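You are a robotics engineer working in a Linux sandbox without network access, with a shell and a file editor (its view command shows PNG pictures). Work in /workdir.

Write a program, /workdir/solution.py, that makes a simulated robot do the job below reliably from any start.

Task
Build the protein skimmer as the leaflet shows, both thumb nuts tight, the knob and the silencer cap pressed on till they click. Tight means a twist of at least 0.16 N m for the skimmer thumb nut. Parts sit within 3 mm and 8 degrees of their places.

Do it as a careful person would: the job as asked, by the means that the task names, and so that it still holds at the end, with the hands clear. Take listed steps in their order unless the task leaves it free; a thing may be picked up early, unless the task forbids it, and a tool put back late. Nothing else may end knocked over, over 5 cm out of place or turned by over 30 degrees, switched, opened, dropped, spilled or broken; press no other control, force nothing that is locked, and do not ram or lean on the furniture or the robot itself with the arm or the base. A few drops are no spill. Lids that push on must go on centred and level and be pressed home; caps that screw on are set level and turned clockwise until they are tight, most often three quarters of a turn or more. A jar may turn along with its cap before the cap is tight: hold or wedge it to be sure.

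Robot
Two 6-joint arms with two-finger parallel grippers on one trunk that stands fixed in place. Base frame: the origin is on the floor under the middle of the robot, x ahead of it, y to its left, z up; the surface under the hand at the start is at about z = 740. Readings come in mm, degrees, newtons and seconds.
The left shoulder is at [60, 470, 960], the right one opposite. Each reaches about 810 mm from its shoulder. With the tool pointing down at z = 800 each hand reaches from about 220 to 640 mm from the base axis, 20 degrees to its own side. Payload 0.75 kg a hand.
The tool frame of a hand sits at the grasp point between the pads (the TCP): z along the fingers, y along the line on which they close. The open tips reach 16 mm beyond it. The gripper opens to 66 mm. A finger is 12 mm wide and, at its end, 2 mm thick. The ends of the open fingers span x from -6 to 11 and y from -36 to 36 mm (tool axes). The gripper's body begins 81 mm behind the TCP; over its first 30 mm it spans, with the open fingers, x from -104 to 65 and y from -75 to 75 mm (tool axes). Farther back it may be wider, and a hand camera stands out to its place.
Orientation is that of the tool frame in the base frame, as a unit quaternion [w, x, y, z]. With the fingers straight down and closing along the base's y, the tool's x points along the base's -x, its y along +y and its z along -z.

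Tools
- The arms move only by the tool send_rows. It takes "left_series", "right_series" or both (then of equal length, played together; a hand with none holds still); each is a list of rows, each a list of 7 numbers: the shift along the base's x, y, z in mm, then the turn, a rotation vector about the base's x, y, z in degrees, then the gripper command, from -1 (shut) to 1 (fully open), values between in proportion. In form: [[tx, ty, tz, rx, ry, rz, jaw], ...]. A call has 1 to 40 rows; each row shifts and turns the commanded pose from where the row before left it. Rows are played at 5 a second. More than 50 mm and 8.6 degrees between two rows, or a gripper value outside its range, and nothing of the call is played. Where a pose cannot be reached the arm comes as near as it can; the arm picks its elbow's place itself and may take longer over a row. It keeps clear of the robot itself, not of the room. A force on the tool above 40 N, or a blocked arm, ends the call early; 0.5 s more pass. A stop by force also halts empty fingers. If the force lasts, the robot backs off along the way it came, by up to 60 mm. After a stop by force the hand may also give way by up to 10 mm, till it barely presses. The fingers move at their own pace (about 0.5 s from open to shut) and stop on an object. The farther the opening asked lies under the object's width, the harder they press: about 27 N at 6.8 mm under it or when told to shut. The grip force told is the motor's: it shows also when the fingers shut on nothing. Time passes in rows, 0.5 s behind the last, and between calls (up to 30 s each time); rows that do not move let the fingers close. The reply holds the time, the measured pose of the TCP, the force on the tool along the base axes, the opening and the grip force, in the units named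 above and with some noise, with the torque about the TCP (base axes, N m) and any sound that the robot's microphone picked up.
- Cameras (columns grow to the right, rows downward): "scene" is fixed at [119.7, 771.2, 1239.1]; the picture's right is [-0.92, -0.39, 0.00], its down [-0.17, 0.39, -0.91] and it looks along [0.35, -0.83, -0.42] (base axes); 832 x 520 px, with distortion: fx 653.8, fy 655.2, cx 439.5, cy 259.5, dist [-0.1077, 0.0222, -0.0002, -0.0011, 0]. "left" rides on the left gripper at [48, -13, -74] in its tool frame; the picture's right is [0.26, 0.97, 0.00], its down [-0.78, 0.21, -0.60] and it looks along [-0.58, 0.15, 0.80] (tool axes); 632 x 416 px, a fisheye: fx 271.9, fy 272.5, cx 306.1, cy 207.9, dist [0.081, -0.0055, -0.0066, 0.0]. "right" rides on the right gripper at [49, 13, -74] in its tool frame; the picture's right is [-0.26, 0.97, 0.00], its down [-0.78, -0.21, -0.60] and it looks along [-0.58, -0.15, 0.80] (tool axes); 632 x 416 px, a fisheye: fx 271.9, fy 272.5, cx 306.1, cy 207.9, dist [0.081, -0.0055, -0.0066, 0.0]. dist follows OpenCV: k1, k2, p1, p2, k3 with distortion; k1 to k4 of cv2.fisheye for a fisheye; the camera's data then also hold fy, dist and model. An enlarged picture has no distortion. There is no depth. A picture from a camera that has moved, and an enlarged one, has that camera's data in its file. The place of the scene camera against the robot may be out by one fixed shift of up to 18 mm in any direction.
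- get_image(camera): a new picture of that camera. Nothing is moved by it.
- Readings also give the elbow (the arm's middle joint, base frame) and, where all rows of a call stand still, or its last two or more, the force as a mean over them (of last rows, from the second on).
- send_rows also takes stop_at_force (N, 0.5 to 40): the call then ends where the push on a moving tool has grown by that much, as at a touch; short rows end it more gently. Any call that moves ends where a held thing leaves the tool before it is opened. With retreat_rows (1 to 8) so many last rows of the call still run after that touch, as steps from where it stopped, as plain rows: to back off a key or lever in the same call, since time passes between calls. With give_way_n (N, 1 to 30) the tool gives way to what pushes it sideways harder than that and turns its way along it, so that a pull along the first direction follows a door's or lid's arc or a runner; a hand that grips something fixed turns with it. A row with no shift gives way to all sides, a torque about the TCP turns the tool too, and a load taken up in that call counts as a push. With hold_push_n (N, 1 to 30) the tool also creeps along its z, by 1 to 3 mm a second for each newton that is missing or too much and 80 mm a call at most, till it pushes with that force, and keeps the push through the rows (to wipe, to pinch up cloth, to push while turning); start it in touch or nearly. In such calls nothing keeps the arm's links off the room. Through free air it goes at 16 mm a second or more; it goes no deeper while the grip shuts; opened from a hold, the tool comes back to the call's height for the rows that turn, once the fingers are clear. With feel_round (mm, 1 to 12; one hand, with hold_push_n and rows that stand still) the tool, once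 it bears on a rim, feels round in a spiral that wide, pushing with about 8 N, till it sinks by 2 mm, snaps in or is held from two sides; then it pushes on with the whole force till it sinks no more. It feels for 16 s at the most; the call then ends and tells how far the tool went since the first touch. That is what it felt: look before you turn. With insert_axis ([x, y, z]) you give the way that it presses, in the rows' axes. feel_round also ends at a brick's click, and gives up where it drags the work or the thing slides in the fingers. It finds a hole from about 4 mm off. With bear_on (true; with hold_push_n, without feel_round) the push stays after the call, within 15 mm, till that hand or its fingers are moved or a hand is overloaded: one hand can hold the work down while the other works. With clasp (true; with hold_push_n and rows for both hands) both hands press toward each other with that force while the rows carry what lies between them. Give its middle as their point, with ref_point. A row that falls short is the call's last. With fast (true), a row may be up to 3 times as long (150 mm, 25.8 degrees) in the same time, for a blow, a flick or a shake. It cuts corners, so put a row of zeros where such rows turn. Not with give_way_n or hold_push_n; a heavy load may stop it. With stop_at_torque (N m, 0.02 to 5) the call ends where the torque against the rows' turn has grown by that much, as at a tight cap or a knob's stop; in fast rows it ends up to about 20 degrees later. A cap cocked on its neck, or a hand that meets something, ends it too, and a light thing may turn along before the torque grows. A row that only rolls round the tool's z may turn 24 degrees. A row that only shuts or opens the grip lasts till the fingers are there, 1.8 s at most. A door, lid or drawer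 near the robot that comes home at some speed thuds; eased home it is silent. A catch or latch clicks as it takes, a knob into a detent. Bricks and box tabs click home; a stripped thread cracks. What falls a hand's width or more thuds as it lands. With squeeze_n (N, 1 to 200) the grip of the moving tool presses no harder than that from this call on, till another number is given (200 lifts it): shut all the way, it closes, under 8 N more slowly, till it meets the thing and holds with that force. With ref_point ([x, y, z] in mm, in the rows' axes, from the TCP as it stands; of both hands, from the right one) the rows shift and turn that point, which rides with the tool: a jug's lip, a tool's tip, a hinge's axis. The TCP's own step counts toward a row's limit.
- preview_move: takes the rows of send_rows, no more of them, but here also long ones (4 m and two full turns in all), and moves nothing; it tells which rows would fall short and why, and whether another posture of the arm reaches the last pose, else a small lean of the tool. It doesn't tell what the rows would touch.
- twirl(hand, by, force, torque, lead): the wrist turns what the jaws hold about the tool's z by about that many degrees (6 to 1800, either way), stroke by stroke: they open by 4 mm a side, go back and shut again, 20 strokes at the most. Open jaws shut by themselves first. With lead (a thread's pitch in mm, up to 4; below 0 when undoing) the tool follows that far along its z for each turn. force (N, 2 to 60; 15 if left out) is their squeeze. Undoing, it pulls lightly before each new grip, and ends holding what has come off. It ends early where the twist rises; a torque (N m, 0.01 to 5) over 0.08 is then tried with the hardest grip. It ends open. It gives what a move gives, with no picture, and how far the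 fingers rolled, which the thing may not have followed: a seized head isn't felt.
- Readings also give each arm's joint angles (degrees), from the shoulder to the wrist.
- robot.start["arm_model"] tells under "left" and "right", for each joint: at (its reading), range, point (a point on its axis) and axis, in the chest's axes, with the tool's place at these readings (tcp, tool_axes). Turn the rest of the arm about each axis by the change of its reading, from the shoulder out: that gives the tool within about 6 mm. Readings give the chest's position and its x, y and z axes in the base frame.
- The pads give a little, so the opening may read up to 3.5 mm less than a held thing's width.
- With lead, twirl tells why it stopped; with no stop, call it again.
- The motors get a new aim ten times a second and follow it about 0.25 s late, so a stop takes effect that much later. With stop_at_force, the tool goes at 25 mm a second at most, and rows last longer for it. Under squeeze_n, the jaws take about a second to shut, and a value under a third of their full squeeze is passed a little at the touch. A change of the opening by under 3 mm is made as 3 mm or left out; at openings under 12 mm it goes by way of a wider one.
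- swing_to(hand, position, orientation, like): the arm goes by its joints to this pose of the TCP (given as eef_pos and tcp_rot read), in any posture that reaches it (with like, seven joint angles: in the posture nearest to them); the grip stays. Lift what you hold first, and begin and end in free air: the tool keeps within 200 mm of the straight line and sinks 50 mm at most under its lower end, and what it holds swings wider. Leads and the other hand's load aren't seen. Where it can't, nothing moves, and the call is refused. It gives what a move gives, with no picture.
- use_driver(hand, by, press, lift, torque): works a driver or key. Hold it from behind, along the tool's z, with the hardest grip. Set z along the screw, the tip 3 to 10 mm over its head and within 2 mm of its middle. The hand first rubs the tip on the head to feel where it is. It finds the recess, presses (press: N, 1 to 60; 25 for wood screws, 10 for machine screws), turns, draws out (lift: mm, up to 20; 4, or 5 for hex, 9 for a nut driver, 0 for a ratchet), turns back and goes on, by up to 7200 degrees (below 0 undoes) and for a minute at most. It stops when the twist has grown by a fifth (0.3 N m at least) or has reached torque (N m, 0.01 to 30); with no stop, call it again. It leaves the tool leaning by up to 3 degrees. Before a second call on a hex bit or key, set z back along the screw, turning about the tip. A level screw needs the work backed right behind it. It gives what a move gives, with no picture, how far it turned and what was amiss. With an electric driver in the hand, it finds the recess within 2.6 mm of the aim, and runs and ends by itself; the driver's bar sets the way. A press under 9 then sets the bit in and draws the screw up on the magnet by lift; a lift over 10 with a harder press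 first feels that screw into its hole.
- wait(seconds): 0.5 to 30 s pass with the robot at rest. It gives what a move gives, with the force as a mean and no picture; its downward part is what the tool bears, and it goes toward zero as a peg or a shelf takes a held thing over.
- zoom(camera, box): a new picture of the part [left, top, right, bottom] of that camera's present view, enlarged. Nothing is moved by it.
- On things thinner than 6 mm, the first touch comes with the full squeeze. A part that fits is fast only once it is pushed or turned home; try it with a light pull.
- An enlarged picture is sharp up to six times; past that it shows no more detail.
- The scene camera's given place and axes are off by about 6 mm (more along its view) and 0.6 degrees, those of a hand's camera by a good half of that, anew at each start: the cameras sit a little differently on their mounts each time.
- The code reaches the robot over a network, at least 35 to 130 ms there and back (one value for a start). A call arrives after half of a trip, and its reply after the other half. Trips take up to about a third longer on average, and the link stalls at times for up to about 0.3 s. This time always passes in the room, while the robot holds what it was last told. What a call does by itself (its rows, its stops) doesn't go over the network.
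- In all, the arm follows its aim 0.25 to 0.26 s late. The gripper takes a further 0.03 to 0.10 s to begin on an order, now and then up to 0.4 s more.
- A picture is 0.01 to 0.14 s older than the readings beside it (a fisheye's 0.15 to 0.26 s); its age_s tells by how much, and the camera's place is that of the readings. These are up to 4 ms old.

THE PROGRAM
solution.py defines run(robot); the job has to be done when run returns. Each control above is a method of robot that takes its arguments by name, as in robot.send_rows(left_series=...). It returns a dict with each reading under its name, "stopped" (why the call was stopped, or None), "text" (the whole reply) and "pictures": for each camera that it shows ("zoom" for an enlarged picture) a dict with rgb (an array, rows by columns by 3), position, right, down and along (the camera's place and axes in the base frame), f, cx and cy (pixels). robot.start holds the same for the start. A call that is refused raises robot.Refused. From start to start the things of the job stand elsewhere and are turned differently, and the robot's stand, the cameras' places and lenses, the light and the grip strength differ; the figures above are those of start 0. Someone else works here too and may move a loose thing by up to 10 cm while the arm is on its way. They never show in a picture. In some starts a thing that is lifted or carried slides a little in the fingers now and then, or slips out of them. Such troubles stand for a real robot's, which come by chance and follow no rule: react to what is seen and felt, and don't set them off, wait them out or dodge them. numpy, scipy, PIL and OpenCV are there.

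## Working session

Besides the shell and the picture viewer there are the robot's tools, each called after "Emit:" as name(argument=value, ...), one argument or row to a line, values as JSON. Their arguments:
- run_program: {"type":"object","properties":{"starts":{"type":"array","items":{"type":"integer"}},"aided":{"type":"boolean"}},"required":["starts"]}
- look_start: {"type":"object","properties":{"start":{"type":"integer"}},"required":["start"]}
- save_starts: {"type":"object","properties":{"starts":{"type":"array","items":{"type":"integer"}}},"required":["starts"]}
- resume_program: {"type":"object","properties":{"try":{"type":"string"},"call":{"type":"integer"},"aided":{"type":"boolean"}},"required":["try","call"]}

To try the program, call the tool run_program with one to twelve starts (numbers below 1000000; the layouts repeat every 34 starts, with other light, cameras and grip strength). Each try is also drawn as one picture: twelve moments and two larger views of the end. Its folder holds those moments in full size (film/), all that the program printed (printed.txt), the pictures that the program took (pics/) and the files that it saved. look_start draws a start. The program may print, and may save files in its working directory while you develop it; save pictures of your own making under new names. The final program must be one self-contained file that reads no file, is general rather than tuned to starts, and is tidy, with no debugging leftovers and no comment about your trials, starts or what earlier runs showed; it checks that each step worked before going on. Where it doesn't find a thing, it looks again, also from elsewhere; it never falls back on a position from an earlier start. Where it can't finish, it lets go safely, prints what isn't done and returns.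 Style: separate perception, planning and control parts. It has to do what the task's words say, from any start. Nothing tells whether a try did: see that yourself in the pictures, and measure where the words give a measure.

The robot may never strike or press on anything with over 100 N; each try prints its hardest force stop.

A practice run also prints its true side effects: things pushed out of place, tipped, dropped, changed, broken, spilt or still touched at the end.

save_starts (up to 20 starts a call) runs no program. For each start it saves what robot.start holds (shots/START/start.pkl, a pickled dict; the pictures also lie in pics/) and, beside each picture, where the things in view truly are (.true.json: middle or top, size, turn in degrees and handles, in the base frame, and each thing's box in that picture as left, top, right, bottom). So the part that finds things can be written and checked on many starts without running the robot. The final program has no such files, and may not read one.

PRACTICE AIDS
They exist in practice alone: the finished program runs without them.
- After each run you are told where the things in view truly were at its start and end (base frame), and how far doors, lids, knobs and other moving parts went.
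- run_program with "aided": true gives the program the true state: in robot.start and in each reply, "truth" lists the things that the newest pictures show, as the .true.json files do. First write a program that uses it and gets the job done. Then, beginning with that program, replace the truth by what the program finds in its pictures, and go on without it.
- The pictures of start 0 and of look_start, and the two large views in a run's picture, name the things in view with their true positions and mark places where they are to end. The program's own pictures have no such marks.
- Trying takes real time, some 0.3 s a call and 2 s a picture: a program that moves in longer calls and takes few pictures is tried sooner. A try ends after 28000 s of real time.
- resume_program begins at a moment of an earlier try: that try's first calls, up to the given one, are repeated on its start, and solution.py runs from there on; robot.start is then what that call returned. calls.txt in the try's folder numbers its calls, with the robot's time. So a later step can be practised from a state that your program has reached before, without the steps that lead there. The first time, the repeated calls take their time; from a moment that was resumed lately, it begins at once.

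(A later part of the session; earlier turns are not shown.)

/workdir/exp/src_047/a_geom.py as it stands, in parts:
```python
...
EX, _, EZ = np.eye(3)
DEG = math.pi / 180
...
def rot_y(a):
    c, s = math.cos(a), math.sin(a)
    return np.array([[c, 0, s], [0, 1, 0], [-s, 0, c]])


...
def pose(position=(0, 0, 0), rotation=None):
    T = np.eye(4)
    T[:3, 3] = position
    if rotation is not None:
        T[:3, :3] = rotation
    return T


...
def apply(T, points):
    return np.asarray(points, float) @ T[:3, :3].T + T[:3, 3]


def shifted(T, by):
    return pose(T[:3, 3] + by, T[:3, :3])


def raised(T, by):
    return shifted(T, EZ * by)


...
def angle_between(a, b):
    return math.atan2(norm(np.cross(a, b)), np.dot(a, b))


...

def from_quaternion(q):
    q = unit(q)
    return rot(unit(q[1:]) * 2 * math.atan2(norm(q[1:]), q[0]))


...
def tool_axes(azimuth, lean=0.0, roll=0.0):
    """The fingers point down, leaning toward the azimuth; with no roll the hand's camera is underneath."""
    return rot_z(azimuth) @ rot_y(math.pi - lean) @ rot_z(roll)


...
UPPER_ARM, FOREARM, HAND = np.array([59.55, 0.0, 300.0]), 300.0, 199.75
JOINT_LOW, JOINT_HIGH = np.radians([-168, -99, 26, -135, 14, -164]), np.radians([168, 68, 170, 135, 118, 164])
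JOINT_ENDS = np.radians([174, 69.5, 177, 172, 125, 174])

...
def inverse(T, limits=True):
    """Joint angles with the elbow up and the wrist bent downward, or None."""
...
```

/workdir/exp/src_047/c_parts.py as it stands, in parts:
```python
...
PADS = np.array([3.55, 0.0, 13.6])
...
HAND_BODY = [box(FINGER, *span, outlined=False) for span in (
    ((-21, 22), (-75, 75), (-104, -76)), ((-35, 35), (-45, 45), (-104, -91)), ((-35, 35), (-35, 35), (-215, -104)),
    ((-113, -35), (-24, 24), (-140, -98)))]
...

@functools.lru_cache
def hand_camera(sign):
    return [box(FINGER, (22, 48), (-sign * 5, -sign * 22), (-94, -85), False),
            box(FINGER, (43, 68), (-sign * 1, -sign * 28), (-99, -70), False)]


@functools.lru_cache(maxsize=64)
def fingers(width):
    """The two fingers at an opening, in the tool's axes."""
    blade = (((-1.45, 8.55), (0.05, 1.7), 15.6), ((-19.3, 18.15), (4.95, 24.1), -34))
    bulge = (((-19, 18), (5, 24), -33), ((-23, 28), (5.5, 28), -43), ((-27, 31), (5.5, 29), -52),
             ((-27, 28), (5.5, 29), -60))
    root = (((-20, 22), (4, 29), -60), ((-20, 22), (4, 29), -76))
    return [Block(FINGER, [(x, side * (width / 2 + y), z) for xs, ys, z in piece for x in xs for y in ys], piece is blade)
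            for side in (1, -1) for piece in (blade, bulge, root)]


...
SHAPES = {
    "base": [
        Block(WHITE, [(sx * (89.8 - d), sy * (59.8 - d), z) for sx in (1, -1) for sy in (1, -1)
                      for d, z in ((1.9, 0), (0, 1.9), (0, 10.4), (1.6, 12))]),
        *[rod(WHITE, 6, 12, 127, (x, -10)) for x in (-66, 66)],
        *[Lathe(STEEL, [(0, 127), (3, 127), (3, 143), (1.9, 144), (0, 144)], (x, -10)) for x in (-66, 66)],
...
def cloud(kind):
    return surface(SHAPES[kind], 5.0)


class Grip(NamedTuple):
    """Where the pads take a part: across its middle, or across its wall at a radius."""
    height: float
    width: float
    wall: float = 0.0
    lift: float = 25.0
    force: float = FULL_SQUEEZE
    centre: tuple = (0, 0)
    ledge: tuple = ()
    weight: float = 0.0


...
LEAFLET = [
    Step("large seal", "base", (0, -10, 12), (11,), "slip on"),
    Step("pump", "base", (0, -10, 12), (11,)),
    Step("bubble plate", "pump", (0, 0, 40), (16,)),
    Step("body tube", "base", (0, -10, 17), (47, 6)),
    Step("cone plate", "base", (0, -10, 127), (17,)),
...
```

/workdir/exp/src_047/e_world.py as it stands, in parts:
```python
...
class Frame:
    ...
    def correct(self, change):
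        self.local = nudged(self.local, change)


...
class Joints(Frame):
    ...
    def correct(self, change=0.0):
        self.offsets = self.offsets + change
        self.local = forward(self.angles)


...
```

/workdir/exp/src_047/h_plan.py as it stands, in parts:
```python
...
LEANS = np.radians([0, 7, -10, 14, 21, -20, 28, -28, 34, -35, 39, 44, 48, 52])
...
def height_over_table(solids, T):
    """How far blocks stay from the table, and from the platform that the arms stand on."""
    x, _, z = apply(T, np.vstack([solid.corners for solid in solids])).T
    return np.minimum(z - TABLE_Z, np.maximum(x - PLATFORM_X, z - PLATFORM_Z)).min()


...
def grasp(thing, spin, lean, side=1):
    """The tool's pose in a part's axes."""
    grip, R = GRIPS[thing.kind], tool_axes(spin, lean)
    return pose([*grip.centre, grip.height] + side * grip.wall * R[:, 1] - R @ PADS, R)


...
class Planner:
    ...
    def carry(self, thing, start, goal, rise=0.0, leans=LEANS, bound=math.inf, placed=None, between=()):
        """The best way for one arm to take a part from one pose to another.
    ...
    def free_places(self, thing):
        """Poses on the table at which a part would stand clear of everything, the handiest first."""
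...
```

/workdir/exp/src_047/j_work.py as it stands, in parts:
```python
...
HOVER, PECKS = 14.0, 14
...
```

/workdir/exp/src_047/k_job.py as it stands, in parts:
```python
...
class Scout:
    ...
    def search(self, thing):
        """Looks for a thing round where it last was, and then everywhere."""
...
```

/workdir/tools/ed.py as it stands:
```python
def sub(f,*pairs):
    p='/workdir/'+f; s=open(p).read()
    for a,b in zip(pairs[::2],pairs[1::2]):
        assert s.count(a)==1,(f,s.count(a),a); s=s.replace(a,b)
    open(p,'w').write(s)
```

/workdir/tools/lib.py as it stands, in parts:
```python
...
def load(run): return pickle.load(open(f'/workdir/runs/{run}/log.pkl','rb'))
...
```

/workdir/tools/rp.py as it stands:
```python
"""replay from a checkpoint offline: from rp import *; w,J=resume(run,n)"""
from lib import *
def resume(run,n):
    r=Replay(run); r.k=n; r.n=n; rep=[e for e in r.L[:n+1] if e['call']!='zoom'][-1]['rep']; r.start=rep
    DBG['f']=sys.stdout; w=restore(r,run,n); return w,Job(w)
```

View /tmp/m.png

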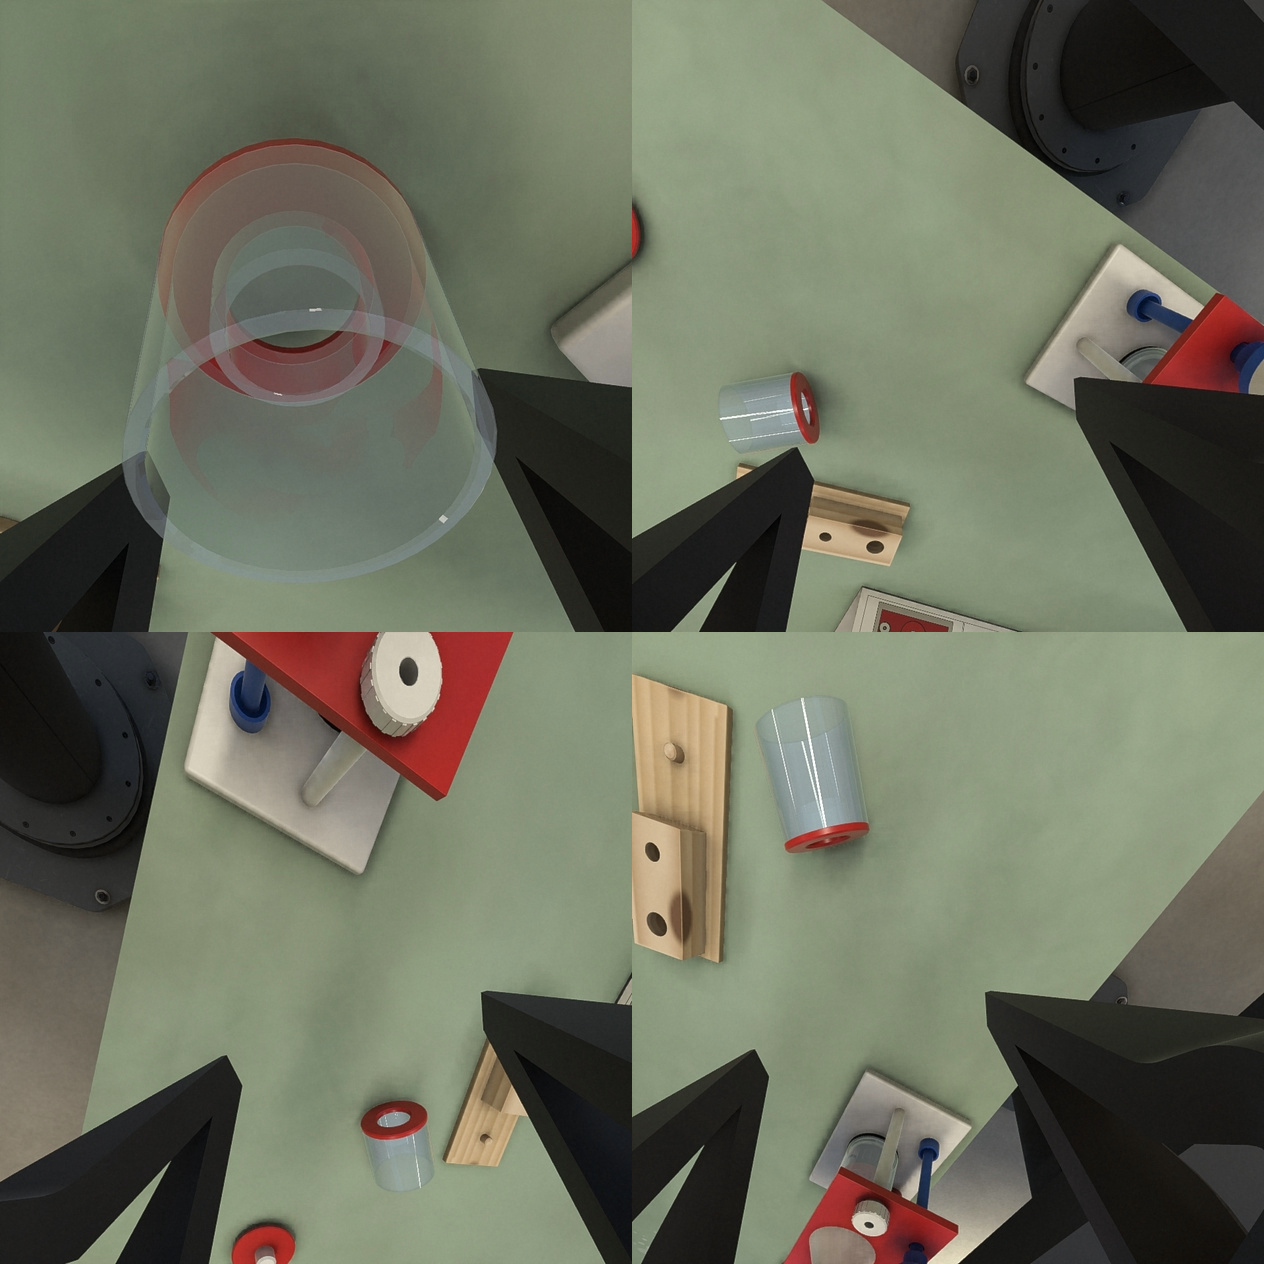

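```bash
cd /workdir
cat > /tmp/a.py <<'E'
import sys; sys.path.insert(0,'/workdir/tools')
from lib import *
hand=HAND_BODY+hand_camera(1)
for z in (7,10,17,26,30,36,41,50,99):
    row=[]
    for lim,L in ((68,52),(68,70),(69.3,70),(70.3,70)):
        best=(0,0)
        for lean in range(30,L+1,2):
            R=tool_axes(0,lean*DEG)
            for d in range(800,600,-2):
                T=pose(np.array([d,0,740+z-960.])-R@PADS,R); q=inverse(T,False)
                W=shifted(T,[60,470,960])
                if q is not None and q[1]<lim*DEG and q[2]>26*DEG and q[4]>14*DEG and height_over_table(hand,W)>6 and height_over_table(fingers(50),W)>1.2:
                    best=max(best,(d,lean,round(q[4]/DEG),round(q[2]/DEG))); break
        row.append(best)
    print(z,row)
E
python3 /tmp/a.py; cat src/d_edges.py
```

```text
7 [(728, 48, 17, 47), (728, 48, 17, 47), (736, 50, 16, 45), (738, 50, 16, 44)]
10 [(732, 50, 14, 48), (732, 50, 14, 48), (736, 50, 16, 45), (740, 50, 17, 43)]
17 [(736, 50, 16, 46), (736, 50, 16, 46), (742, 52, 14, 45), (744, 52, 15, 43)]
26 [(742, 52, 15, 45), (742, 52, 15, 45), (746, 52, 16, 43), (748, 52, 17, 41)]
30 [(744, 52, 16, 44), (744, 52, 16, 44), (748, 52, 17, 42), (752, 54, 15, 42)]
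36 [(746, 52, 17, 43), (746, 52, 17, 43), (752, 54, 15, 42), (754, 54, 16, 41)]
41 [(748, 52, 18, 42), (750, 54, 15, 44), (754, 54, 16, 41), (756, 54, 17, 39)]
50 [(750, 52, 19, 41), (754, 54, 17, 41), (760, 56, 15, 40), (762, 56, 16, 38)]
99 [(762, 52, 29, 32), (774, 60, 16, 37), (780, 62, 15, 34), (782, 62, 16, 32)]


# ======================================================================
# Perception: pictures, colours and the fit of an outline to a picture
# ======================================================================

def ramp(value, zero, one):
    return np.clip((value - zero) / (one - zero), 0, 1)


def tint(colours):
    """How green and how warm colours are."""
    return np.log(colours + 1.0) @ np.array([[-0.5, 0.4], [1.0, 0.0], [-0.5, -0.4]])


def commonest(colours):
    """The colour of the tint that most of some colours share."""
    alike = max(cKDTree(tint(colours)).query_ball_point(tint(colours), 0.025), key=len)
    return np.median(colours[alike], axis=0)


class Picture:
    """An undistorted picture with its colours balanced on the table top, at any coarseness."""

    TABLE_COLOUR = np.array([0.88, 1.0, 0.82], np.float32)
    CONTRAST = np.array([[0.33, 0.34, 0.33], [-1.4, 2.8, -1.4], [1.2, 0.0, -1.2]], np.float32)

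    def __init__(self, data, usual_table):
        self.rgb = data["rgb"]
        self.f, self.centre = data["f"], np.array([data["cx"], data["cy"]])
        self.size = np.array(self.rgb.shape[1::-1])
        small = cv2.resize(self.rgb, (64, 64), interpolation=cv2.INTER_AREA).reshape(-1, 3)
        alike = (np.linalg.norm(tint(small) - tint(usual_table), axis=1) < 0.04) & (small[:, 1] > 50)
        self.table_share = alike.mean()
        self.table = np.percentile(small[alike], 60, axis=0) if self.table_share > 0.1 else usual_table

    def level(self, scale):
        """The balanced picture shrunk by a factor."""
        image = self.rgb * (self.TABLE_COLOUR / self.table).astype(np.float32)
        if scale > 1:
            image = cv2.resize(image, None, fx=1 / scale, fy=1 / scale, interpolation=cv2.INTER_AREA)
        return cv2.GaussianBlur(image, (0, 0), 0.7)

    def project(self, points):
        return points[..., :2] / np.maximum(points[..., 2:], 1e-3) * self.f + self.centre

    def rays(self, pixels):
        return unit(np.c_[(pixels - self.centre) / self.f, np.ones(len(pixels))])

    def contains(self, pixels, margin=0):
        return np.all((pixels > margin) & (pixels < self.size - 1 - margin), axis=-1)


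def likeness(colours):
    """How much balanced colours look like each material, from 0 to 1, along a new last axis."""
    r, g, b = np.moveaxis(np.log(colours + 0.03), -1, 0)
    green, warm, light = g - (r + b) / 2, r - b, colours.max(-1)
    grey = ramp(np.abs(warm), 0.42, 0.28) * ramp(r - g, 0.25, 0.15)
    like = np.zeros(colours.shape[:-1] + (FINGER + 1,), np.float32)
    like[..., TABLE] = ramp(green, 0.072, 0.122) * grey * ramp(light, 0.15, 0.3)
    like[..., WHITE] = ramp(green, 0.132, 0.082) * grey * ramp(light, 0.35, 0.5)
    like[..., RED] = ramp(r - g, 0.25, 0.45) * ramp(green, -0.04, -0.12)
    like[..., BLUE] = ramp(warm, -0.3, -0.55)
    like[..., YELLOW] = ramp(g - b, 0.55, 0.8) * ramp(green, 0.1, 0.2)
    like[..., BLACK] = like[..., FINGER] = ramp(light, 0.6, 0.38) * ramp(np.abs(warm), 0.7, 0.45)
    like[..., WOOD] = ramp(warm, 0.25, 0.38) * ramp(np.abs(green - 0.04), 0.14, 0.08) * ramp(light, 0.25, 0.4)
    return like


KNOWN_COLOUR = np.isin(np.arange(FINGER + 1), (TABLE, WHITE, RED, BLUE, YELLOW, BLACK, WOOD, FINGER))


class Outline:
    """The edge points that a shape shows in a picture, with the materials expected on their two sides."""

    def __init__(self, picture, solids, T, others, scale=1.0, most=450):
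        eye = inv(T)[:3, 3]
        rows = []
        for k, solid in enumerate(solids):
            if solid.outlined:
                reach = max(norm(eye - np.clip(eye, solid.low, solid.high)), 40.0)
                for points, tangents, f0, f1 in solid.outline(eye, max(5, 2.5 * scale) * reach / picture.f):
                    rows.append(np.c_[points, tangents, np.tile([k, f0, f1, solid.material], (len(points), 1))])
        rows = np.vstack(rows)
        seen = apply(T, rows[:, :3])
        rows = rows[(seen[:, 2] > 5) & picture.contains(picture.project(seen), 3 * scale)]
        rows = rows[spread(len(rows), 4 * most)]
        seen = apply(T, rows[:, :3])
        pixels = picture.project(seen)
        along = unit(picture.project(seen + 0.01 * rows[:, 3:6] @ T[:3, :3].T) - pixels)
        normals = np.c_[-along[:, 1], along[:, 0]]
        offsets = np.array([-0.3, 0.3, -2.0 * scale, 2.0 * scale])
        rays = picture.rays((pixels + offsets[:, None, None] * normals).reshape(-1, 2))
        depth, material, owner, face = (a.reshape(4, -1) for a in cast_rays([(solids, T), *others], rays))
        own = (owner[:2] == rows[:, 6]) & ((face[:2] == rows[:, 7]) | (face[:2] == rows[:, 8]))
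        glass = rows[:, 9] == GLASS
        visible = np.where(glass, (depth[:2] > np.linalg.norm(seen, axis=1) - 1.5).all(0),
                           own.any(0) & ((owner[0] != owner[1]) | (face[0] != face[1])))
        clean = (material[0] == material[2]) & (material[1] == material[3])
        contour = (material[2] != material[3]) & KNOWN_COLOUR[material[2:]].any(0) & ~glass
        contour &= ~np.isin(material[2:], (BLACK, FINGER)).all(0)
        keep = np.flatnonzero(visible & clean)
        keep = keep[spread(len(keep), most)]
        self.points, self.normals = rows[keep, :3], normals[keep]
        self.sides, self.contour, self.glass = material[2:, keep], contour[keep], glass[keep]
        self.weights = np.where(self.contour, 1.0, np.where(self.glass, 0.7, 0.35))

    def __len__(self):
        return len(self.points)

    def jacobian(self, picture, T):
        """Pixels that each point moves along its normal for a twist of the shape, in the camera's axes."""
        seen = apply(T, self.points)
        n = self.normals * picture.f / seen[:, 2:]
        pull = np.c_[n, -(n * seen[:, :2]).sum(1) / seen[:, 2]]
        return np.c_[pull, np.cross(seen - T[:3, 3], pull)]

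    def strength(self, step):
        """From 0 to 1, how clear an edge a step in colour is; one row for each point."""
        soft = np.where(self.glass, 0.035, 0.07)[:, None]
        return step ** 2 / (step ** 2 + soft ** 2)

    def agreement(self, first_before, first_after, second_before, second_after):
        """From 0 to 1, how well the change of material across an edge is the expected one."""
        change = np.maximum(first_before - first_after, second_after - second_before)
        both = (first_before - first_after + second_after - second_before) / 2
        agree = np.where(KNOWN_COLOUR[self.sides].all(0)[:, None], (change + both) / 2, change)
        return np.where(self.contour[:, None], np.clip(0.15 + 1.1 * agree, 0, 1), 1)


def spread(count, most):
    """At most so many indices, evenly spread."""
    return np.arange(count) if count <= most else (np.arange(most) * (count / most)).astype(int)


def colour_step(before, after):
    return np.linalg.norm((after - before) @ Picture.CONTRAST.T, axis=-1)


class Fit:
    """A shape's pose in a camera's axes as one picture shows it."""

    def __init__(self, picture, solids, guess, spread_of_guess, others):
        self.picture, self.solids, self.others = picture, solids, others
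        self.guess, self.T = guess, guess
        self.covariance = spread_of_guess + np.diag([0.02] * 3 + [1e-6] * 3)
        self.prior = np.linalg.inv(self.covariance)
        self.quality, self.count = 0.0, 0
        self.information, self.pull = np.zeros((6, 6)), np.zeros(6)

    def outline(self, T, scale, most=450):
        """The outline at a pose; what is not fixed to the camera shifts along with the shape."""
        moved = T @ inv(self.guess)
        others = [(solids, P if fixed else moved @ P) for solids, P, fixed in self.others]
        return Outline(self.picture, self.solids, T, others, scale, most)

    def candidates(self, budget=6000, most=4):
        """The best poses on a grid over what is uncertain, and the coarseness at which they were sought."""
        outline = self.outline(self.guess, 1.0, 160)
        if len(outline) < 8:
            return [], 1.0
        root = np.linalg.cholesky(self.covariance)
        _, moves, ways = np.linalg.svd(outline.jacobian(self.picture, self.guess) @ root, full_matrices=False)
        moves = np.maximum(moves / math.sqrt(len(outline)), 1e-6)
        for scale in SCALES:
            counts = np.floor(3.2 * moves / (1.3 * scale) + 0.3)
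            if np.prod(2 * counts + 1) <= 2 * budget:
                break
        axes = [np.arange(-n, n + 1) * 1.3 * scale / m for n, m in zip(counts, moves)]
        grid = np.stack(np.meshgrid(*axes), -1).reshape(-1, 6)
        grid = grid[np.linalg.norm(grid, axis=1) < 3.6]
        twists = grid @ ways @ root.T
        scores = self.score(outline, twists, scale) - 0.004 * (grid ** 2).sum(1)
        best = []
        floor = 0.75 * scores.max()
        while len(best) < most and scores.max() > floor:
            k = scores.argmax()
            best.append(nudged(self.guess, twists[k]))
            scores[np.linalg.norm((grid - grid[k]) * moves, axis=1) < 2.8 * scale] = -np.inf
        return best, scale

    def score(self, outline, twists, scale):
        seen = apply(self.guess, outline.points)
        levers = np.cross(np.eye(3)[None], (seen - self.guess[:3, 3])[:, None])
        motion = np.concatenate([np.tile(np.eye(3), (len(seen), 1, 1)), levers], axis=1).astype(np.float32)
        pixels = self.picture.project(seen[:, None].astype(np.float32) + twists.astype(np.float32) @ motion)
        return edge_score(self.picture, outline, pixels, outline.normals[:, None], scale)

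    def edges(self, outline, T, scale, reach):
        """Along each normal: where the picture has edges, and how well each suits the point."""
        centre = (self.picture.project(apply(T, outline.points)) + 0.5) / scale - 0.5
        steps = np.arange(-reach - 3, reach + 4)
        line = centre[:, None] + steps[None, :, None] * outline.normals[:, None]
        sideways = outline.normals[:, None, ::-1] * [1, -1]
        image = self.picture.level(scale)
        colours = sum(cv2.remap(image, (line + k * sideways).astype(np.float32), None, cv2.INTER_LINEAR,
                                borderMode=cv2.BORDER_REPLICATE) for k in (-1.5, 0, 1.5)) / 3
        step = colour_step(colours[:, :-2], colours[:, 2:])
        left, middle, right = step[:, 1:-3], step[:, 2:-2], step[:, 3:-1]
        like, row = likeness(colours), np.arange(len(outline))
        first, second = like[row, :, outline.sides[0]], like[row, :, outline.sides[1]]
        suits = outline.strength(middle / (colours[:, 3:-3].mean(-1) + 0.15))
        suits = suits * outline.agreement(first[:, :-6], first[:, 6:], second[:, :-6], second[:, 6:])
        suits = suits * ((middle >= left) & (middle > right)) * (middle / (middle.max(1, keepdims=True) + 1e-9)) ** 0.25
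        where = steps[3:-3] + np.clip(0.5 * (right - left) / np.maximum(2 * middle - left - right, 1e-9), -0.5, 0.5)
        return where * scale, suits

    def refine(self, T, scale, outline):
        """Pulls the outline, which may be a little too stout or slim, onto the edges near it.

        Gives the pose and the share of the outline that found an edge."""
        where, suits = self.edges(outline, T, scale, 5)
        J = outline.jacobian(self.picture, T)
        per_mm = np.linalg.norm(J[:, :3], axis=1)
        outward = outline.points * [1, 1, 0] * 0.12 / bounds(self.solids)[:, :2].max()
        swell = (J[:, :3] * (outward @ T[:3, :3].T)).sum(1)
        variance = (0.35 * scale) ** 2 + (0.08 * per_mm) ** 2
        tolerance = np.maximum(0.9 * scale, 0.22 * per_mm)
        offset, twist, row = twist_between(self.guess, T), np.zeros(6), np.arange(len(outline))
        for width in (3.0, 2.2, 1.6, 1.2, 1.0, 1.0):
            miss = (where - (J @ twist)[:, None]) / (width * tolerance[:, None])
            belief = suits * np.exp(-0.5 * miss ** 2)
            pick = belief.argmax(1)
            found = belief[row, pick] * outline.weights
            weights = found / variance * min(1.0, 30 / max(found.sum(), 1e-6))
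            weighted = weights[:, None] * (J - np.outer(swell, weights * swell @ J) / (1 + weights @ swell ** 2))
            information, pull = weighted.T @ J, weighted.T @ where[row, pick]
            twist = np.linalg.solve(information + self.prior, pull - self.prior @ offset)
        self.information, self.pull = information, pull + information @ offset
        return nudged(T, twist), found.sum() / outline.weights.sum()

    def run(self):
        starts, scale = self.candidates()
        scales = [s for s in SCALES if s <= scale][::-2]
        scales = [scale] * 2 + scales[1:] + [1.0] * (1 + (scales[-1] > 1))
        for k, scale in enumerate(scales):
            ranked = []
            for T in starts:
                outline = self.outline(T, scale, 450 if scale == 1 else 250)
                if len(outline) >= 8:
                    ranked.append(self.refine(self.refine(T, scale, outline)[0], scale, outline) + (len(outline),))
                elif scale > 1:
                    ranked.append((T, 0.0, 0))
            ranked.sort(key=lambda entry: -entry[1])
            if not ranked:
                self.quality, self.count = 0.0, 0
                return self
            self.T, self.quality, self.count = ranked[0]
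            starts = [T for T, quality, _ in ranked[:max(1, min(3 - k, len(scales) - k - 1))] if quality >= 0.8 * self.quality]
        return self


SCALES = (1.0, 1.4, 2.0, 2.8, 4.0, 5.6, 8.0, 11.0, 16.0, 22.0)


def edge_score(picture, outline, pixels, normals, scale):
    """How well an outline suits the picture at each of many placings; pixels is points by placings by 2."""
    image = picture.level(scale)
    height, width = image.shape[:2]
    colours = image.reshape(-1, 3)
    index = []
    for side in (-1.3, 1.3):
        at = (pixels + 0.5) / scale + side * normals
        index.append(np.clip(at[..., 1], 0, height - 1).astype(int) * width + np.clip(at[..., 0], 0, width - 1).astype(int))
    used, place = np.zeros(len(colours), bool), np.zeros(len(colours), int)
    used[index[0]] = used[index[1]] = True
    place[used] = np.arange(used.sum())
    colours, before, after = colours[used], place[index[0]], place[index[1]]
    like, light = likeness(colours), colours.mean(1)
    first, second = outline.sides[0][:, None], outline.sides[1][:, None]
    suits = outline.strength(colour_step(colours[before], colours[after]) / ((light[before] + light[after]) / 2 + 0.15))
    suits *= outline.agreement(like[before, first], like[after, first], like[before, second], like[after, second])
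    return outline.weights @ suits / outline.weights.sum()
```

```bash
cd /workdir && python3 - <<'E'
import glob,re,math
# what did the mover do?  parts found at a new place after "not where it was"
for f in sorted(glob.glob('runs/0[2-4]*/dbg.txt')):
    L=open(f).read().split('\n'); pos={}
    for i,l in enumerate(L):
        m=re.search(r'guess (.+?) ([\d.]+)/([\d.]+) \[\s*([-\d.]+)\s+([-\d.]+)',l)
        if m and float(m[2])>0.55:
            p=(float(m[4]),float(m[5]))
            if pos.get(m[1]+'!'):
                o=pos.get(m[1]); pos[m[1]+'!']=False
                if o and math.dist(o,p)>15: print(f.split('/')[1],m[1],'%.0f %.0f -> %.0f %.0f'%(*o,*p),'by %.0f'%math.dist(o,p),'reach %.0f -> %.0f'%tuple(math.hypot(a[0]-60,470-abs(a[1])) for a in (o,p)))
            pos.setdefault(m[1],p)
        m=re.search(r'TROUBLE the (.+) is not where it was',l)
        if m: pos[m[1]+'!']=True
E
```

```text
027_start0 cone plate 547 255 -> 535 343 by 89 reach 533 -> 492
027_start1 foam 368 -66 -> 349 30 by 98 reach 508 -> 527
028_start10 pump 375 -99 -> 377 -23 by 76 reach 487 -> 548
028_start4 foam 406 48 -> 384 58 by 24 reach 546 -> 524
028_start6 second nut 331 92 -> 597 -49 by 302 reach 465 -> 682
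031_start11 pump 433 168 -> 499 171 by 66 reach 479 -> 531
031_start13 pump 563 194 -> 536 141 by 60 reach 574 -> 579
031_start15 silencer 433 -272 -> 356 -237 by 84 reach 422 -> 377
031_start3 second nut 406 -135 -> 499 183 by 331 reach 482 -> 525
031_start4 first nut 402 362 -> 278 133 by 260 reach 358 -> 402
031_start7 knob 485 -219 -> 417 -293 by 100 reach 494 -> 398
031_start9 pump 432 76 -> 442 -2 by 79 reach 541 -> 604
035_start52 bubble plate 438 204 -> 468 133 by 77 reach 462 -> 529
036_start35 foam 369 -65 -> 317 -77 by 53 reach 509 -> 470
036_start42 cone plate 598 345 -> 552 400 by 71 reach 552 -> 497
037_start48 cone plate 594 211 -> 610 311 by 101 reach 593 -> 572
037_start69 first nut 325 -41 -> 389 -116 by 99 reach 504 -> 483
037_start70 silencer cap 380 -96 -> 382 -31 by 65 reach 492 -> 545
037_start77 pump 431 78 -> 469 4 by 83 reach 540 -> 620
037_start79 pump 433 170 -> 497 177 by 65 reach 479 -> 527
037_start86 pump 332 94 -> 376 30 by 77 reach 464 -> 541
038_start109 second nut 346 -23 -> 302 -93 by 84 reach 531 -> 447
038_start113 bubble plate 592 67 -> 651 146 by 99 reach 667 -> 674
038_start114 silencer cap 556 -324 -> 530 -387 by 68 reach 517 -> 477
038_start115 first nut 332 -65 -> 515 80 by 233 reach 488 -> 600
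038_start117 cone plate 546 148 -> 579 187 by 51 reach 583 -> 591
045_start27 first nut 361 -37 -> 373 -101 by 65 reach 527 -> 484
047_start95 first nut 537 -277 -> 459 -9 by 279 reach 514 -> 610
048_start119 pump 645 -54 -> 685 31 by 94 reach 718 -> 764
048_start126 first nut 375 -254 -> 348 -197 by 63 reach 382 -> 397
048_start128 first nut 375 -121 -> 592 -175 by 223 reach 470 -> 608
```

```bash
cd /workdir && cat > /tmp/a.py <<'E'
import sys; sys.path.insert(0,'/workdir/tools')
from rp import *
w,J=resume('048_start129',1084)
for a in w.arms: a.joints.correct()
P=J.planner; step=LEAFLET[14]; part=w.things[step.part]; host=w.things[step.host]
P.reserved=[(w.things['base'],w.things['base'].T)]
low=step.gates[0]-2; goal=host.T@raised(pose(step.seat),low); rise=step.gates[0]+HOVER-low
print(part.T[:3,3],goal[:3,3])
def L(c): return (c.arm and c.arm.side, round(c.cost,1), c.arm and round(math.degrees(math.atan2(-c.grasp[2,0],-c.grasp[2,2]))))
for lean in LEANS[:8]: print(round(lean/DEG),L(P.carry(part,part.T,goal,rise,[lean])))
for k,place in zip(range(10),P.free_places(part)):
    print(place[:2,3],L(P.carry(part,part.T,place)),L(P.carry(part,place,goal,rise)))
E
python3 /tmp/a.py; grep -h 'pick small seal\|pick large seal' runs/048*/dbg.txt
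```

```text
[385.08  61.32 757.  ] [361.6  -94.25 965.06]
0 (None, inf, None)
7 (None, inf, None)
-10 (None, inf, None)
14 (None, inf, None)
21 ('right', np.float64(8.6), 21)
-20 ('right', np.float64(8.4), -20)
28 ('left', np.float64(9.6), 28)
-28 ('left', np.float64(10.1), -28)
[490. 280.] ('left', np.float64(1.2), 0) (None, inf, None)
[510. 340.] ('left', np.float64(1.2), 0) (None, inf, None)
[430. 260.] ('left', np.float64(1.2), 0) (None, inf, None)
[530. 400.] ('left', np.float64(1.2), 0) (None, inf, None)
[530. 240.] ('left', np.float64(1.2), 0) (None, inf, None)
[450. 320.] ('left', np.float64(1.2), 0) (None, inf, None)
[530. 460.] ('left', np.float64(1.2), 0) (None, inf, None)
[530. 180.] ('left', np.float64(1.2), 0) (None, inf, None)
[550. 300.] ('left', np.float64(1.2), 0) (None, inf, None)
[510. 120.] ('left', np.float64(1.2), 0) (None, inf, None)
139 189| pick large seal left lean 0 cost 2.1
155 217| pick large seal left lean 0 cost 2.0
1020 1434| pick small seal left lean 0 cost 3.3
209 281| pick large seal left lean 0 cost 2.0
1088 1537| pick small seal left lean 7 cost 4.6
122 182| pick large seal left lean 0 cost 2.1
1013 1491| pick small seal left lean 0 cost 3.5
147 210| pick large seal left lean 0 cost 2.0
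1105 1550| pick small seal left lean 7 cost 4.9
155 214| pick large seal left lean 28 cost 9.4
1084 1488| pick small seal right lean -20 cost 8.4
135 194| pick large seal left lean 0 cost 2.0
1034 1480| pick small seal left lean 0 cost 3.1
132 188| pick large seal left lean 0 cost 2.0
1056 1499| pick small seal left lean 0 cost 3.1
```

```bash
cd /workdir && cat src/e_world.py; grep -n 'class \|def ' src/b_shape.py; sed -n '/^def surface/,$p' src/b_shape.py | head -30; cat runs/043_start31/printed.txt; cat exp/bad2.py
```

```text
# ======================================================================
# Perception: one estimate of the arms' errors, the cameras and all things
# ======================================================================

def spreads(level=0.0, height=0.0, tilt=0.0, turn=0.0):
    """Standard deviations of a twist, from millimetres and degrees."""
    return np.array([level, level, height, tilt * DEG, tilt * DEG, turn * DEG])


def both_parts(R):
    """A rotation as it acts on twists."""
    return np.kron(np.eye(2), R)


class Frame:
    """A pose in its parent's axes, or in the room's if it has none."""

    def __init__(self, estimate, parent, local, spread):
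        self.parent, self.local = parent, local
        self.slot = estimate.add(self, spread)

    @property
    def T(self):
        return pose_of(self.parent) @ self.local

    def hangs_on(self, other):
        return self.parent is not None and (self.parent is other or self.parent.hangs_on(other))

    def motion(self):
        """The frame's twist in the room for each of its six errors."""
        return both_parts(pose_of(self.parent)[:3, :3])

    def correct(self, change):
        self.local = nudged(self.local, change)


def pose_of(frame):
    return np.eye(4) if frame is None else frame.T


class Joints(Frame):
    """An arm's tool as its joints place it: each joint reads wrong by a fixed angle."""

    def __init__(self, estimate, shoulder):
        super().__init__(estimate, shoulder, np.eye(4), np.radians([0.8, 0.4, 0.4, 2.2, 2.0, 2.6]))
        self.read, self.offsets = np.zeros(6), np.zeros(6)

    @property
    def angles(self):
        return self.read + self.offsets

    def motion(self):
        return super().motion() @ jacobian(self.angles)

    def correct(self, change=0.0):
        self.offsets = self.offsets + change
        self.local = forward(self.angles)


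class Estimate:
    """A Kalman filter over frames that hang on one another."""

    def __init__(self):
        self.frames, self.P = [], np.zeros((0, 0))

    def add(self, frame, spread):
        slot = slice(len(self.P), len(self.P) + 6)
        self.P = np.pad(self.P, (0, 6))
        self.P[slot, slot] = np.diag(spread ** 2)
        self.frames.append(frame)
        return slot

    def sensitivity(self, frame, point):
        H = np.zeros((6, len(self.P)))
        while frame is not None:
            motion = frame.motion()
            motion[:3] += np.cross(motion[3:].T, point - frame.T[:3, 3]).T
            H[:, frame.slot], frame = motion, frame.parent
        return H

    def relative(self, frame, observer):
        """The frame's pose in the observer's axes, and how that depends on all errors."""
        T, back = frame.T, inv(pose_of(observer))
        H = self.sensitivity(frame, T[:3, 3]) - self.sensitivity(observer, T[:3, 3])
        return back @ T, both_parts(back[:3, :3]) @ H

    def expected(self, frame, observer):
        """The frame's pose in the observer's axes, and its covariance."""
        T, H = self.relative(frame, observer)
        return T, H @ self.P @ H.T

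    def observe(self, frame, observer, seen, information, pull=0.0):
        """Takes in that the frame lies at a pose in the observer's axes, as surely as the information says."""
        done = np.zeros(len(self.P))
        for _ in range(3):
            T, H = self.relative(frame, observer)
            gain = self.P @ H.T @ np.linalg.inv(np.eye(6) + information @ H @ self.P @ H.T)
            change = gain @ (pull + information @ (twist_between(T, seen) + H @ done)) - done
            for each in self.frames:
                each.correct(change[each.slot])
            done += change
            if np.abs(change.reshape(-1, 6) / spreads(1, 1, 0.3, 0.3)).max() < 1:
                break
        self.P = self.P - gain @ information @ H @ self.P
        self.P = (self.P + self.P.T) / 2

    def attach(self, frame, parent):
        """From now on the frame moves with another one."""
        frame.local, H = self.relative(frame, parent)
        frame.parent = parent
        self.P[frame.slot] = H @ self.P
        self.P[:, frame.slot] = self.P @ H.T

    def loosen(self, frame, spread, about=None):
        """The frame may have moved: the spread is in the axes and about the origin of a pose, or the frame's own."""
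        about = frame.T if about is None else about
        motion = both_parts(about[:3, :3]) * spread
        motion[:3] += np.cross(motion[3:].T, frame.T[:3, 3] - about[:3, 3]).T
        motion = frame.motion().T @ motion
        self.P[frame.slot, frame.slot] += motion @ motion.T

    def fade(self, frame, kept, spread):
        """Forgets part of what is known of a frame that strays round its parent."""
        frame.local = nudged(np.eye(4), kept * twist_between(np.eye(4), frame.local))
        self.P[frame.slot] *= kept
        self.P[:, frame.slot] *= kept
        self.P[frame.slot, frame.slot] += np.diag(spread ** 2) * (1 - kept ** 2)

    def put(self, frame, parent, local, spread):
        """Forgets where the frame was, and starts anew from a guess."""
        self.fade(frame, 0.0, spread)
        frame.parent, frame.local = parent, local
10:class Lathe:
13:    def __init__(self, material, profile, at=(0, 0), outlined=True):
25:    def cast(self, eye, rays):
47:    def outline(self, eye, spacing):
65:    def distance(self, points):
75:    def surface(self, spacing):
85:class Block:
88:    def __init__(self, material, corners, outlined=True):
100:    def cast(self, eye, rays):
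107:    def outline(self, eye, spacing):
110:    def distance(self, points):
113:    def surface(self, spacing):
119:def lattice(*axes):
123:def dotted(a, b, spacing):
128:def box(material, xs, ys, zs, outlined=True):
132:def rod(material, radius, bottom, top, at=(0, 0), outlined=True):
136:def bounds(solids):
142:def surface(solids, spacing):
146:def cast_rays(placed, rays):
def surface(solids, spacing):
    return np.vstack([solid.surface(spacing) for solid in solids])


def cast_rays(placed, rays):
    """First opaque hits of rays from the origin among (solids, pose) pairs: distance, material, solid and face."""
    depth = np.full(len(rays), np.inf)
    material, owner, face = (np.full(len(rays), v) for v in (ANY, -1, -1))
    for number, (solids, T) in enumerate(placed):
        eye, local = inv(T)[:3, 3], rays @ T[:3, :3]
        per_unit = 1 / (local + 1e-15)
        for k, solid in enumerate(solids):
            if solid.material == GLASS:
                continue
            t0, t1 = (solid.low - eye) * per_unit, (solid.high - eye) * per_unit
            enter, leave = np.minimum(t0, t1).max(1), np.maximum(t0, t1).min(1)
            near = np.flatnonzero((enter <= leave) & (leave > 0) & (enter < depth))
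            if len(near):
                t, f = solid.cast(eye, local[near])
                first = t < depth[near]
                near = near[first]
                depth[near], material[near], owner[near], face[near] = t[first], solid.material, number * 100 + k, f[first]
    return depth, material, owner, face
the second nut is not where it was; looking again
stopped in row 4 (right hand): the held thing left the tool; the commanded pose is now the measured one; looking again
stopped in row 1 (right hand): the held thing left the tool; the commanded pose is now the measured one; looking again
the collection cup is not seen where it should be; looking again
The skimmer is built.
_fit=Hands.fit; _seen={}
def fit_bad(h,step):
    r=h.world.arms[0].robot; seed=int(r.start['left_eef_pos'][0]*10); rng=np.random.default_rng(seed); k=_seen[step.part]=_seen.get(step.part,0)+1
    a=rng.uniform(0,6.28); d=rng.uniform(2.0,3.0); mode=seed%3
    if step.part=='large seal' and mode==0 and k<=3: raise Trouble('forced')
    if step.part=='pump' and mode==1 and k<=3: raise Trouble('forced')
    if step.part=='large seal' and k==(4 if mode==0 else 1): VAR[1]=(d*math.cos(a),d*math.sin(a)); log('BAD',step.part)
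    try: _fit(h,step)
    finally: VAR[1]=0
    if step.part=='bubble plate' and k==1 and mode==2:
        f=h.world.things[step.part].frame; f.local=shifted(f.local,[7,0,0]); log('FALSE ALARM')
Hands.fit=fit_bad
def main(r):
    w=World(r); J=Job(w)
    try:
        J.scout.calibrate(); J.scout.survey(); checkpoint(w,'surveyed')
        J.make_room(); J.build(LEAFLET[:3]); log('ALL DONE')
    except Trouble as t: log('GAVE UP',t)
    J.park()
```

```bash
cd /workdir && for f in runs/03[1-9]*/dbg.txt runs/04*/dbg.txt; do awk -v f=$(basename $(dirname $f)) '/ pick /{if(on)print s; on=0} / pick collection/{on=1; s=f" "$6" "$8} on&&/ width/{s=s" w"$4} on&&/TROUBLE/{s=s" "$4$5$6} END{if(on)print s}' $f; done | cut -c1-90 | awk '{print $3,$4,$1,$5,$6}' | sort -n | column -c 200; grep -n -B6 -A3 'swing_to' runs/043_start31/calls.txt | tail -40 | tr '\n' ';' | cut -c1-900
```

```text
535-535 828.6 s send_rows;536-536 829.6 s send_rows;537-537 835.0 s send_rows;538:538 835.8 s swing_to;539-539 836.8 s send_rows;540-540 837.8 s send_rows;541-541 838.9 s wait;--;688-688 1130.0 s send_rows;689-689 1130.8 s send_rows;690-690 1131.6 s send_rows;691-691 1132.4 s send_rows;692-692 1133.4 s send_rows;693-693 1142.0 s send_rows;694:694 1142.8 s swing_to;695-695 1143.8 s send_rows;696-696 1144.8 s send_rows;697-697 1145.9 s wait;--;877-877 1366.2 s wait;878-878 1366.3 s zoom;879-879 1367.7 s send_rows;880-880 1368.5 s send_rows;881-881 1369.8 s send_rows;882-882 1370.6 s send_rows;883:883 1371.4 s swing_to;884-884 1372.2 s send_rows;885-885 1373.0 s send_rows;886-886 1373.8 s send_rows;--;892-892 1384.2 s send_rows;893-893 1385.3 s wait;894-894 1385.4 s zoom;895-895 1386.0 s zoom;896-896 1387.6 s send_rows;897-897 1388.5 s send_rows;898:898 1389.3 s swing_to;899-899 1390.1 s sebash: column: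 command not found
```

```bash
cd /workdir && for f in runs/03[1-9]*/dbg.txt runs/04*/dbg.txt; do awk -v f=$(basename $(dirname $f)) '/ pick /{if(on)print s; on=0} / pick collection/{on=1; s=f" "$6" "$8} on&&/ width/{s=s" w"$4} on&&/TROUBLE/{s=s" "$4$5$6} END{if(on)print s}' $f; done | cut -c1-70 | awk '{print $3,$4,$1,$5}' | sort -n | sed 's/_start/_/' | tr '\n' ';'; cat > /tmp/a.py <<'E'
import sys; sys.path.insert(0,'/workdir/tools')
from lib import *
for run,n in (('048_start120',1096),('048_start120',1116),('047_start136',289),('038_start114',1104),('036_start45',238),('036_start45',256)):
    L={e['n']:e for e in load(run)}
    for k in (n-2,n-1,n):
        e=L[k]
        if e['call']=='send_rows':
            s='left' if 'left_series' in e['kw'] else 'right'
            print(run,k,e['rep'][s+'_eef_pos'],e['rep'][s+'_grip_width'],np.array(e['kw'][s+'_series'])[:6,2], e['rep']['stopped'] and e['rep']['stopped'][:20])
E
python3 /tmp/a.py
```

```text
0 w56.0 035_51 ;0 w56.2 037_77 ;0 w56.6 031_9 ;0 w56.6 037_85 ;0 w57.0 031_15 ;7 w56.2 038_104 ;7 w56.3 037_70 ;7 w56.4 038_105 ;7 w56.8 038_113 ;7 w57.0 038_117 ;10 w56.3 035_38 ;10 w56.4 031_5 ;10 w56.5 031_16 ;10 w56.7 031_7 ;10 w56.7 035_48 ;10 w56.9 031_3 thecollectioncup;14 w55.9 037_48 ;14 w56.0 048_131 ;14 w56.1 037_86 ;14 w56.2 037_73 ;14 w56.2 048_127 stoppedinrow;14 w56.3 038_116 ;14 w56.3 048_130 ;14 w56.4 038_115 ;14 w56.4 048_120 ;14 w56.4 048_120 stoppedinrow;14 w56.7 048_120 stoppedinrow;14 w56.7 048_126 ;14 w56.8 037_38 ;14 w56.8 038_109 ;14 w56.9 037_76 ;14 w56.9 038_114 ;14 w56.9 038_118 ;14 w57.0 037_69 ;14 w57.0 038_106 ;20 w56.4 031_4 ;20 w56.6 035_12 ;20 w56.8 031_13 ;20 w56.8 035_36 ;21 w56.5 037_87 ;21 w56.6 048_128 ;21 w56.7 038_108 ;28 w56.8 037_78 ;048_start120 1095 [237.8, 385.5, 1028.0] 31.9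 [29.2 13.8 10.7  7.3  3.8  0.1] None
048_start120 1096 [448.0, -170.0, 970.7] 0.0 [28.2 27.6 27.4 27.7 27.4 27.6] stopped in row 6 (ri
048_start120 1114 [468.5, -177.3, 803.3] 66.0 [10.6] None
048_start120 1115 [468.1, -176.6, 803.2] 56.4 [0.] None
048_start120 1116 [468.8, -177.0, 829.7] 0.0 [14.2  6.3  6.2  6.3] stopped in row 4 (ri
047_start136 287 [470.4, 156.6, 785.5] 51.9 [-6.9 -6.5 -6.6 -6.5 -6.5] None
047_start136 288 [470.5, 156.5, 785.1] 38.5 [-0.] None
047_start136 289 [472.1, 155.5, 816.3] 0.0 [26.3  6.2  6.3  6.2] stopped in row 4 (le
038_start114 1103 [248.1, -377.0, 1030.0] 39.8 [23.8 10.6  8.3  5.7  3.2  0.6] None
038_start114 1104 [326.1, 273.9, 880.1] 0.0 [30.7 29.5 29.1 29.6 29.1 29.6] stopped in row 3 (le
036_start45 238 [608.2, 264.1, 968.7] 0.0 [31.3 29.1 29.3 28.9 28.9 28.1] stopped in row 5 (le
036_start45 254 [608.5, 252.9, 795.5] 47.6 [-8.5 -7.5] None
036_start45 255 [608.3, 253.1, 794.7] 34.7 [0.] None
036_start45 256 [609.7, 253.0, 824.4] 0.0 [33.5  6.2  6.3  6.2] stopped in row 4 (le
```

```bash
cd /workdir && cp -r src exp/src_048 && python3 - <<'E'
import sys; sys.path.insert(0,'tools')
from ed import sub
sub('src/a_geom.py',
"np.radians([168, 68, 170, 135, 118, 164])","np.radians([168, 69.3, 170, 135, 118, 164])",
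"JOINT_ENDS = np.radians([174, 69.5,","JOINT_ENDS = np.radians([174, 70.1,",
'''def from_quaternion(q):''','''def tilt_of(T):
    return angle_between(T[:3, 2], EZ)


def toppled(T):
    """Whether a part at a pose has fallen over."""
    return tilt_of(T) > 50 * DEG


def from_quaternion(q):''')
sub('src/c_parts.py',
'''class Grip(NamedTuple):''','''@functools.lru_cache
def fallen_poses(kind):
    """The poses over a level top, other than standing, in which a round part stays at rest; its axis points along x."""
    profile = np.vstack([solid.a for solid in SHAPES[kind]])
    hull = ConvexHull(np.vstack([profile, profile * [-1, 1]]))
    points, middle, poses = cloud(kind), cloud(kind).mean(0), []
    for edge, (outward, upward, offset) in zip(hull.simplices, hull.equations):
        T = pose(-offset * EZ, rot_y(math.atan2(outward, -upward)))
        x, _, z = apply(T, middle)
        foot = apply(T, np.insert(hull.points[edge], 1, 0, axis=1))[:, 0] - x
        if outward > -1e-6 and toppled(T) and min(foot.max(), -foot.min()) > 0.12 * z:
            poses.append(T)
    return sorted(poses, key=tilt_of)


class Grip(NamedTuple):''')
E
cat > /tmp/a.py <<'E'
import sys; sys.path.insert(0,'/workdir/tools')
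from lib import *
for k,s in SHAPES.items():
    if all(isinstance(x,Lathe) for x in s): print(k,cloud(k).mean(0).round(1),[(round(tilt_of(T)/DEG),round(T[2,3],1)) for T in fallen_poses(k)])
E
python3 /tmp/a.py; sed -n 10,24p src/b_shape.py; sed -n 65,84p src/b_shape.py
```

```text
pump [-0. -0. 24.] [(90, np.float64(20.0)), (180, np.float64(56.0))]
large seal [-0.  -0.   2.5] [(180, np.float64(5.0))]
bubble plate [-0.  -0.   7.7] [(180, np.float64(11.5))]
body tube [-0.  0. 55.] [(90, np.float64(29.0)), (180, np.float64(110.0))]
thumb nut [-0.   0.   9.9] [(53, np.float64(6.4)), (90, np.float64(12.6)), (180, np.float64(17.0))]
air pipe [-0.   0.  72.5] [(90, np.float64(5.0))]
outlet pipe [-0.  0. 75.] [(90, np.float64(8.0))]
silencer [-0.   0.  19.7] [(64, np.float64(8.0)), (180, np.float64(35.6))]
knob [-0.   0.   9.8] [(180, np.float64(17.7))]
foam [-0.  -0.  16.8] [(90, np.float64(11.2)), (180, np.float64(32.0))]
silencer cap [-0.   0.  15.1] [(90, np.float64(18.5)), (180, np.float64(26.0))]
neck tube [-0.   0.  31.8] [(90, np.float64(14.0)), (180, np.float64(63.6))]
small seal [-0.   0.   2.5] [(180, np.float64(5.0))]
collection cup [-0.   0.  22.4] [(90, np.float64(29.0)), (180, np.float64(59.7))]
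cup lid [-0.   0.   9.2] [(144, np.float64(25.1)), (180, np.float64(26.0))]
class Lathe:
    """A solid of revolution about a vertical axis; the (r, z) profile runs with the solid on its left."""

    def __init__(self, material, profile, at=(0, 0), outlined=True):
        self.material, self.outlined = material, outlined
        self.at = np.array([at[0], at[1], 0.0])
        self.a = np.array(profile, float)
        self.b = np.roll(self.a, -1, axis=0)
        step = unit(self.b - self.a)
        self.normals = np.c_[step[:, 1], -step[:, 0]]
        self.real = self.a[:, 0] + self.b[:, 0] > 0
        self.radius = self.a[:, 0].max()
        self.low = self.at + [-self.radius, -self.radius, self.a[:, 1].min()]
        self.high = self.at + [self.radius, self.radius, self.a[:, 1].max()]

    def distance(self, points):
        """Distance of points from the solid, below zero inside it."""
        p = np.c_[np.hypot(*(points[:, :2] - self.at[:2]).T), points[:, 2]][:, None]
        a, b = self.a[self.real], self.b[self.real]
        along = np.clip(((p - a) * (b - a)).sum(2) / ((b - a) ** 2).sum(1), 0, 1)
        gap = np.linalg.norm(p - a - along[..., None] * (b - a), axis=2).min(1)
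        crossing = (a[:, 1] > p[..., 1]) != (b[:, 1] > p[..., 1])
        at_r = a[:, 0] + (p[..., 1] - a[:, 1]) * (b[:, 0] - a[:, 0]) / (b[:, 1] - a[:, 1] + 1e-12)
        return np.where((crossing & (at_r > p[..., 0])).sum(1) % 2 == 1, -gap, gap)

    def surface(self, spacing):
        """Points on the faces that look outward or up."""
        rings = []
        for a, b, n in zip(self.a, self.b, self.normals):
            for r, z in np.linspace(a, b, int(norm(b - a) / spacing) + 2)[1:] if n.max() > 0.1 else [b]:
                turn = np.linspace(0, 2 * math.pi, int(2 * math.pi * r / spacing) + 1, endpoint=False)
                rings.append(np.c_[r * np.cos(turn), r * np.sin(turn), np.full(len(turn), z)])
        return np.vstack(rings) + self.at
```

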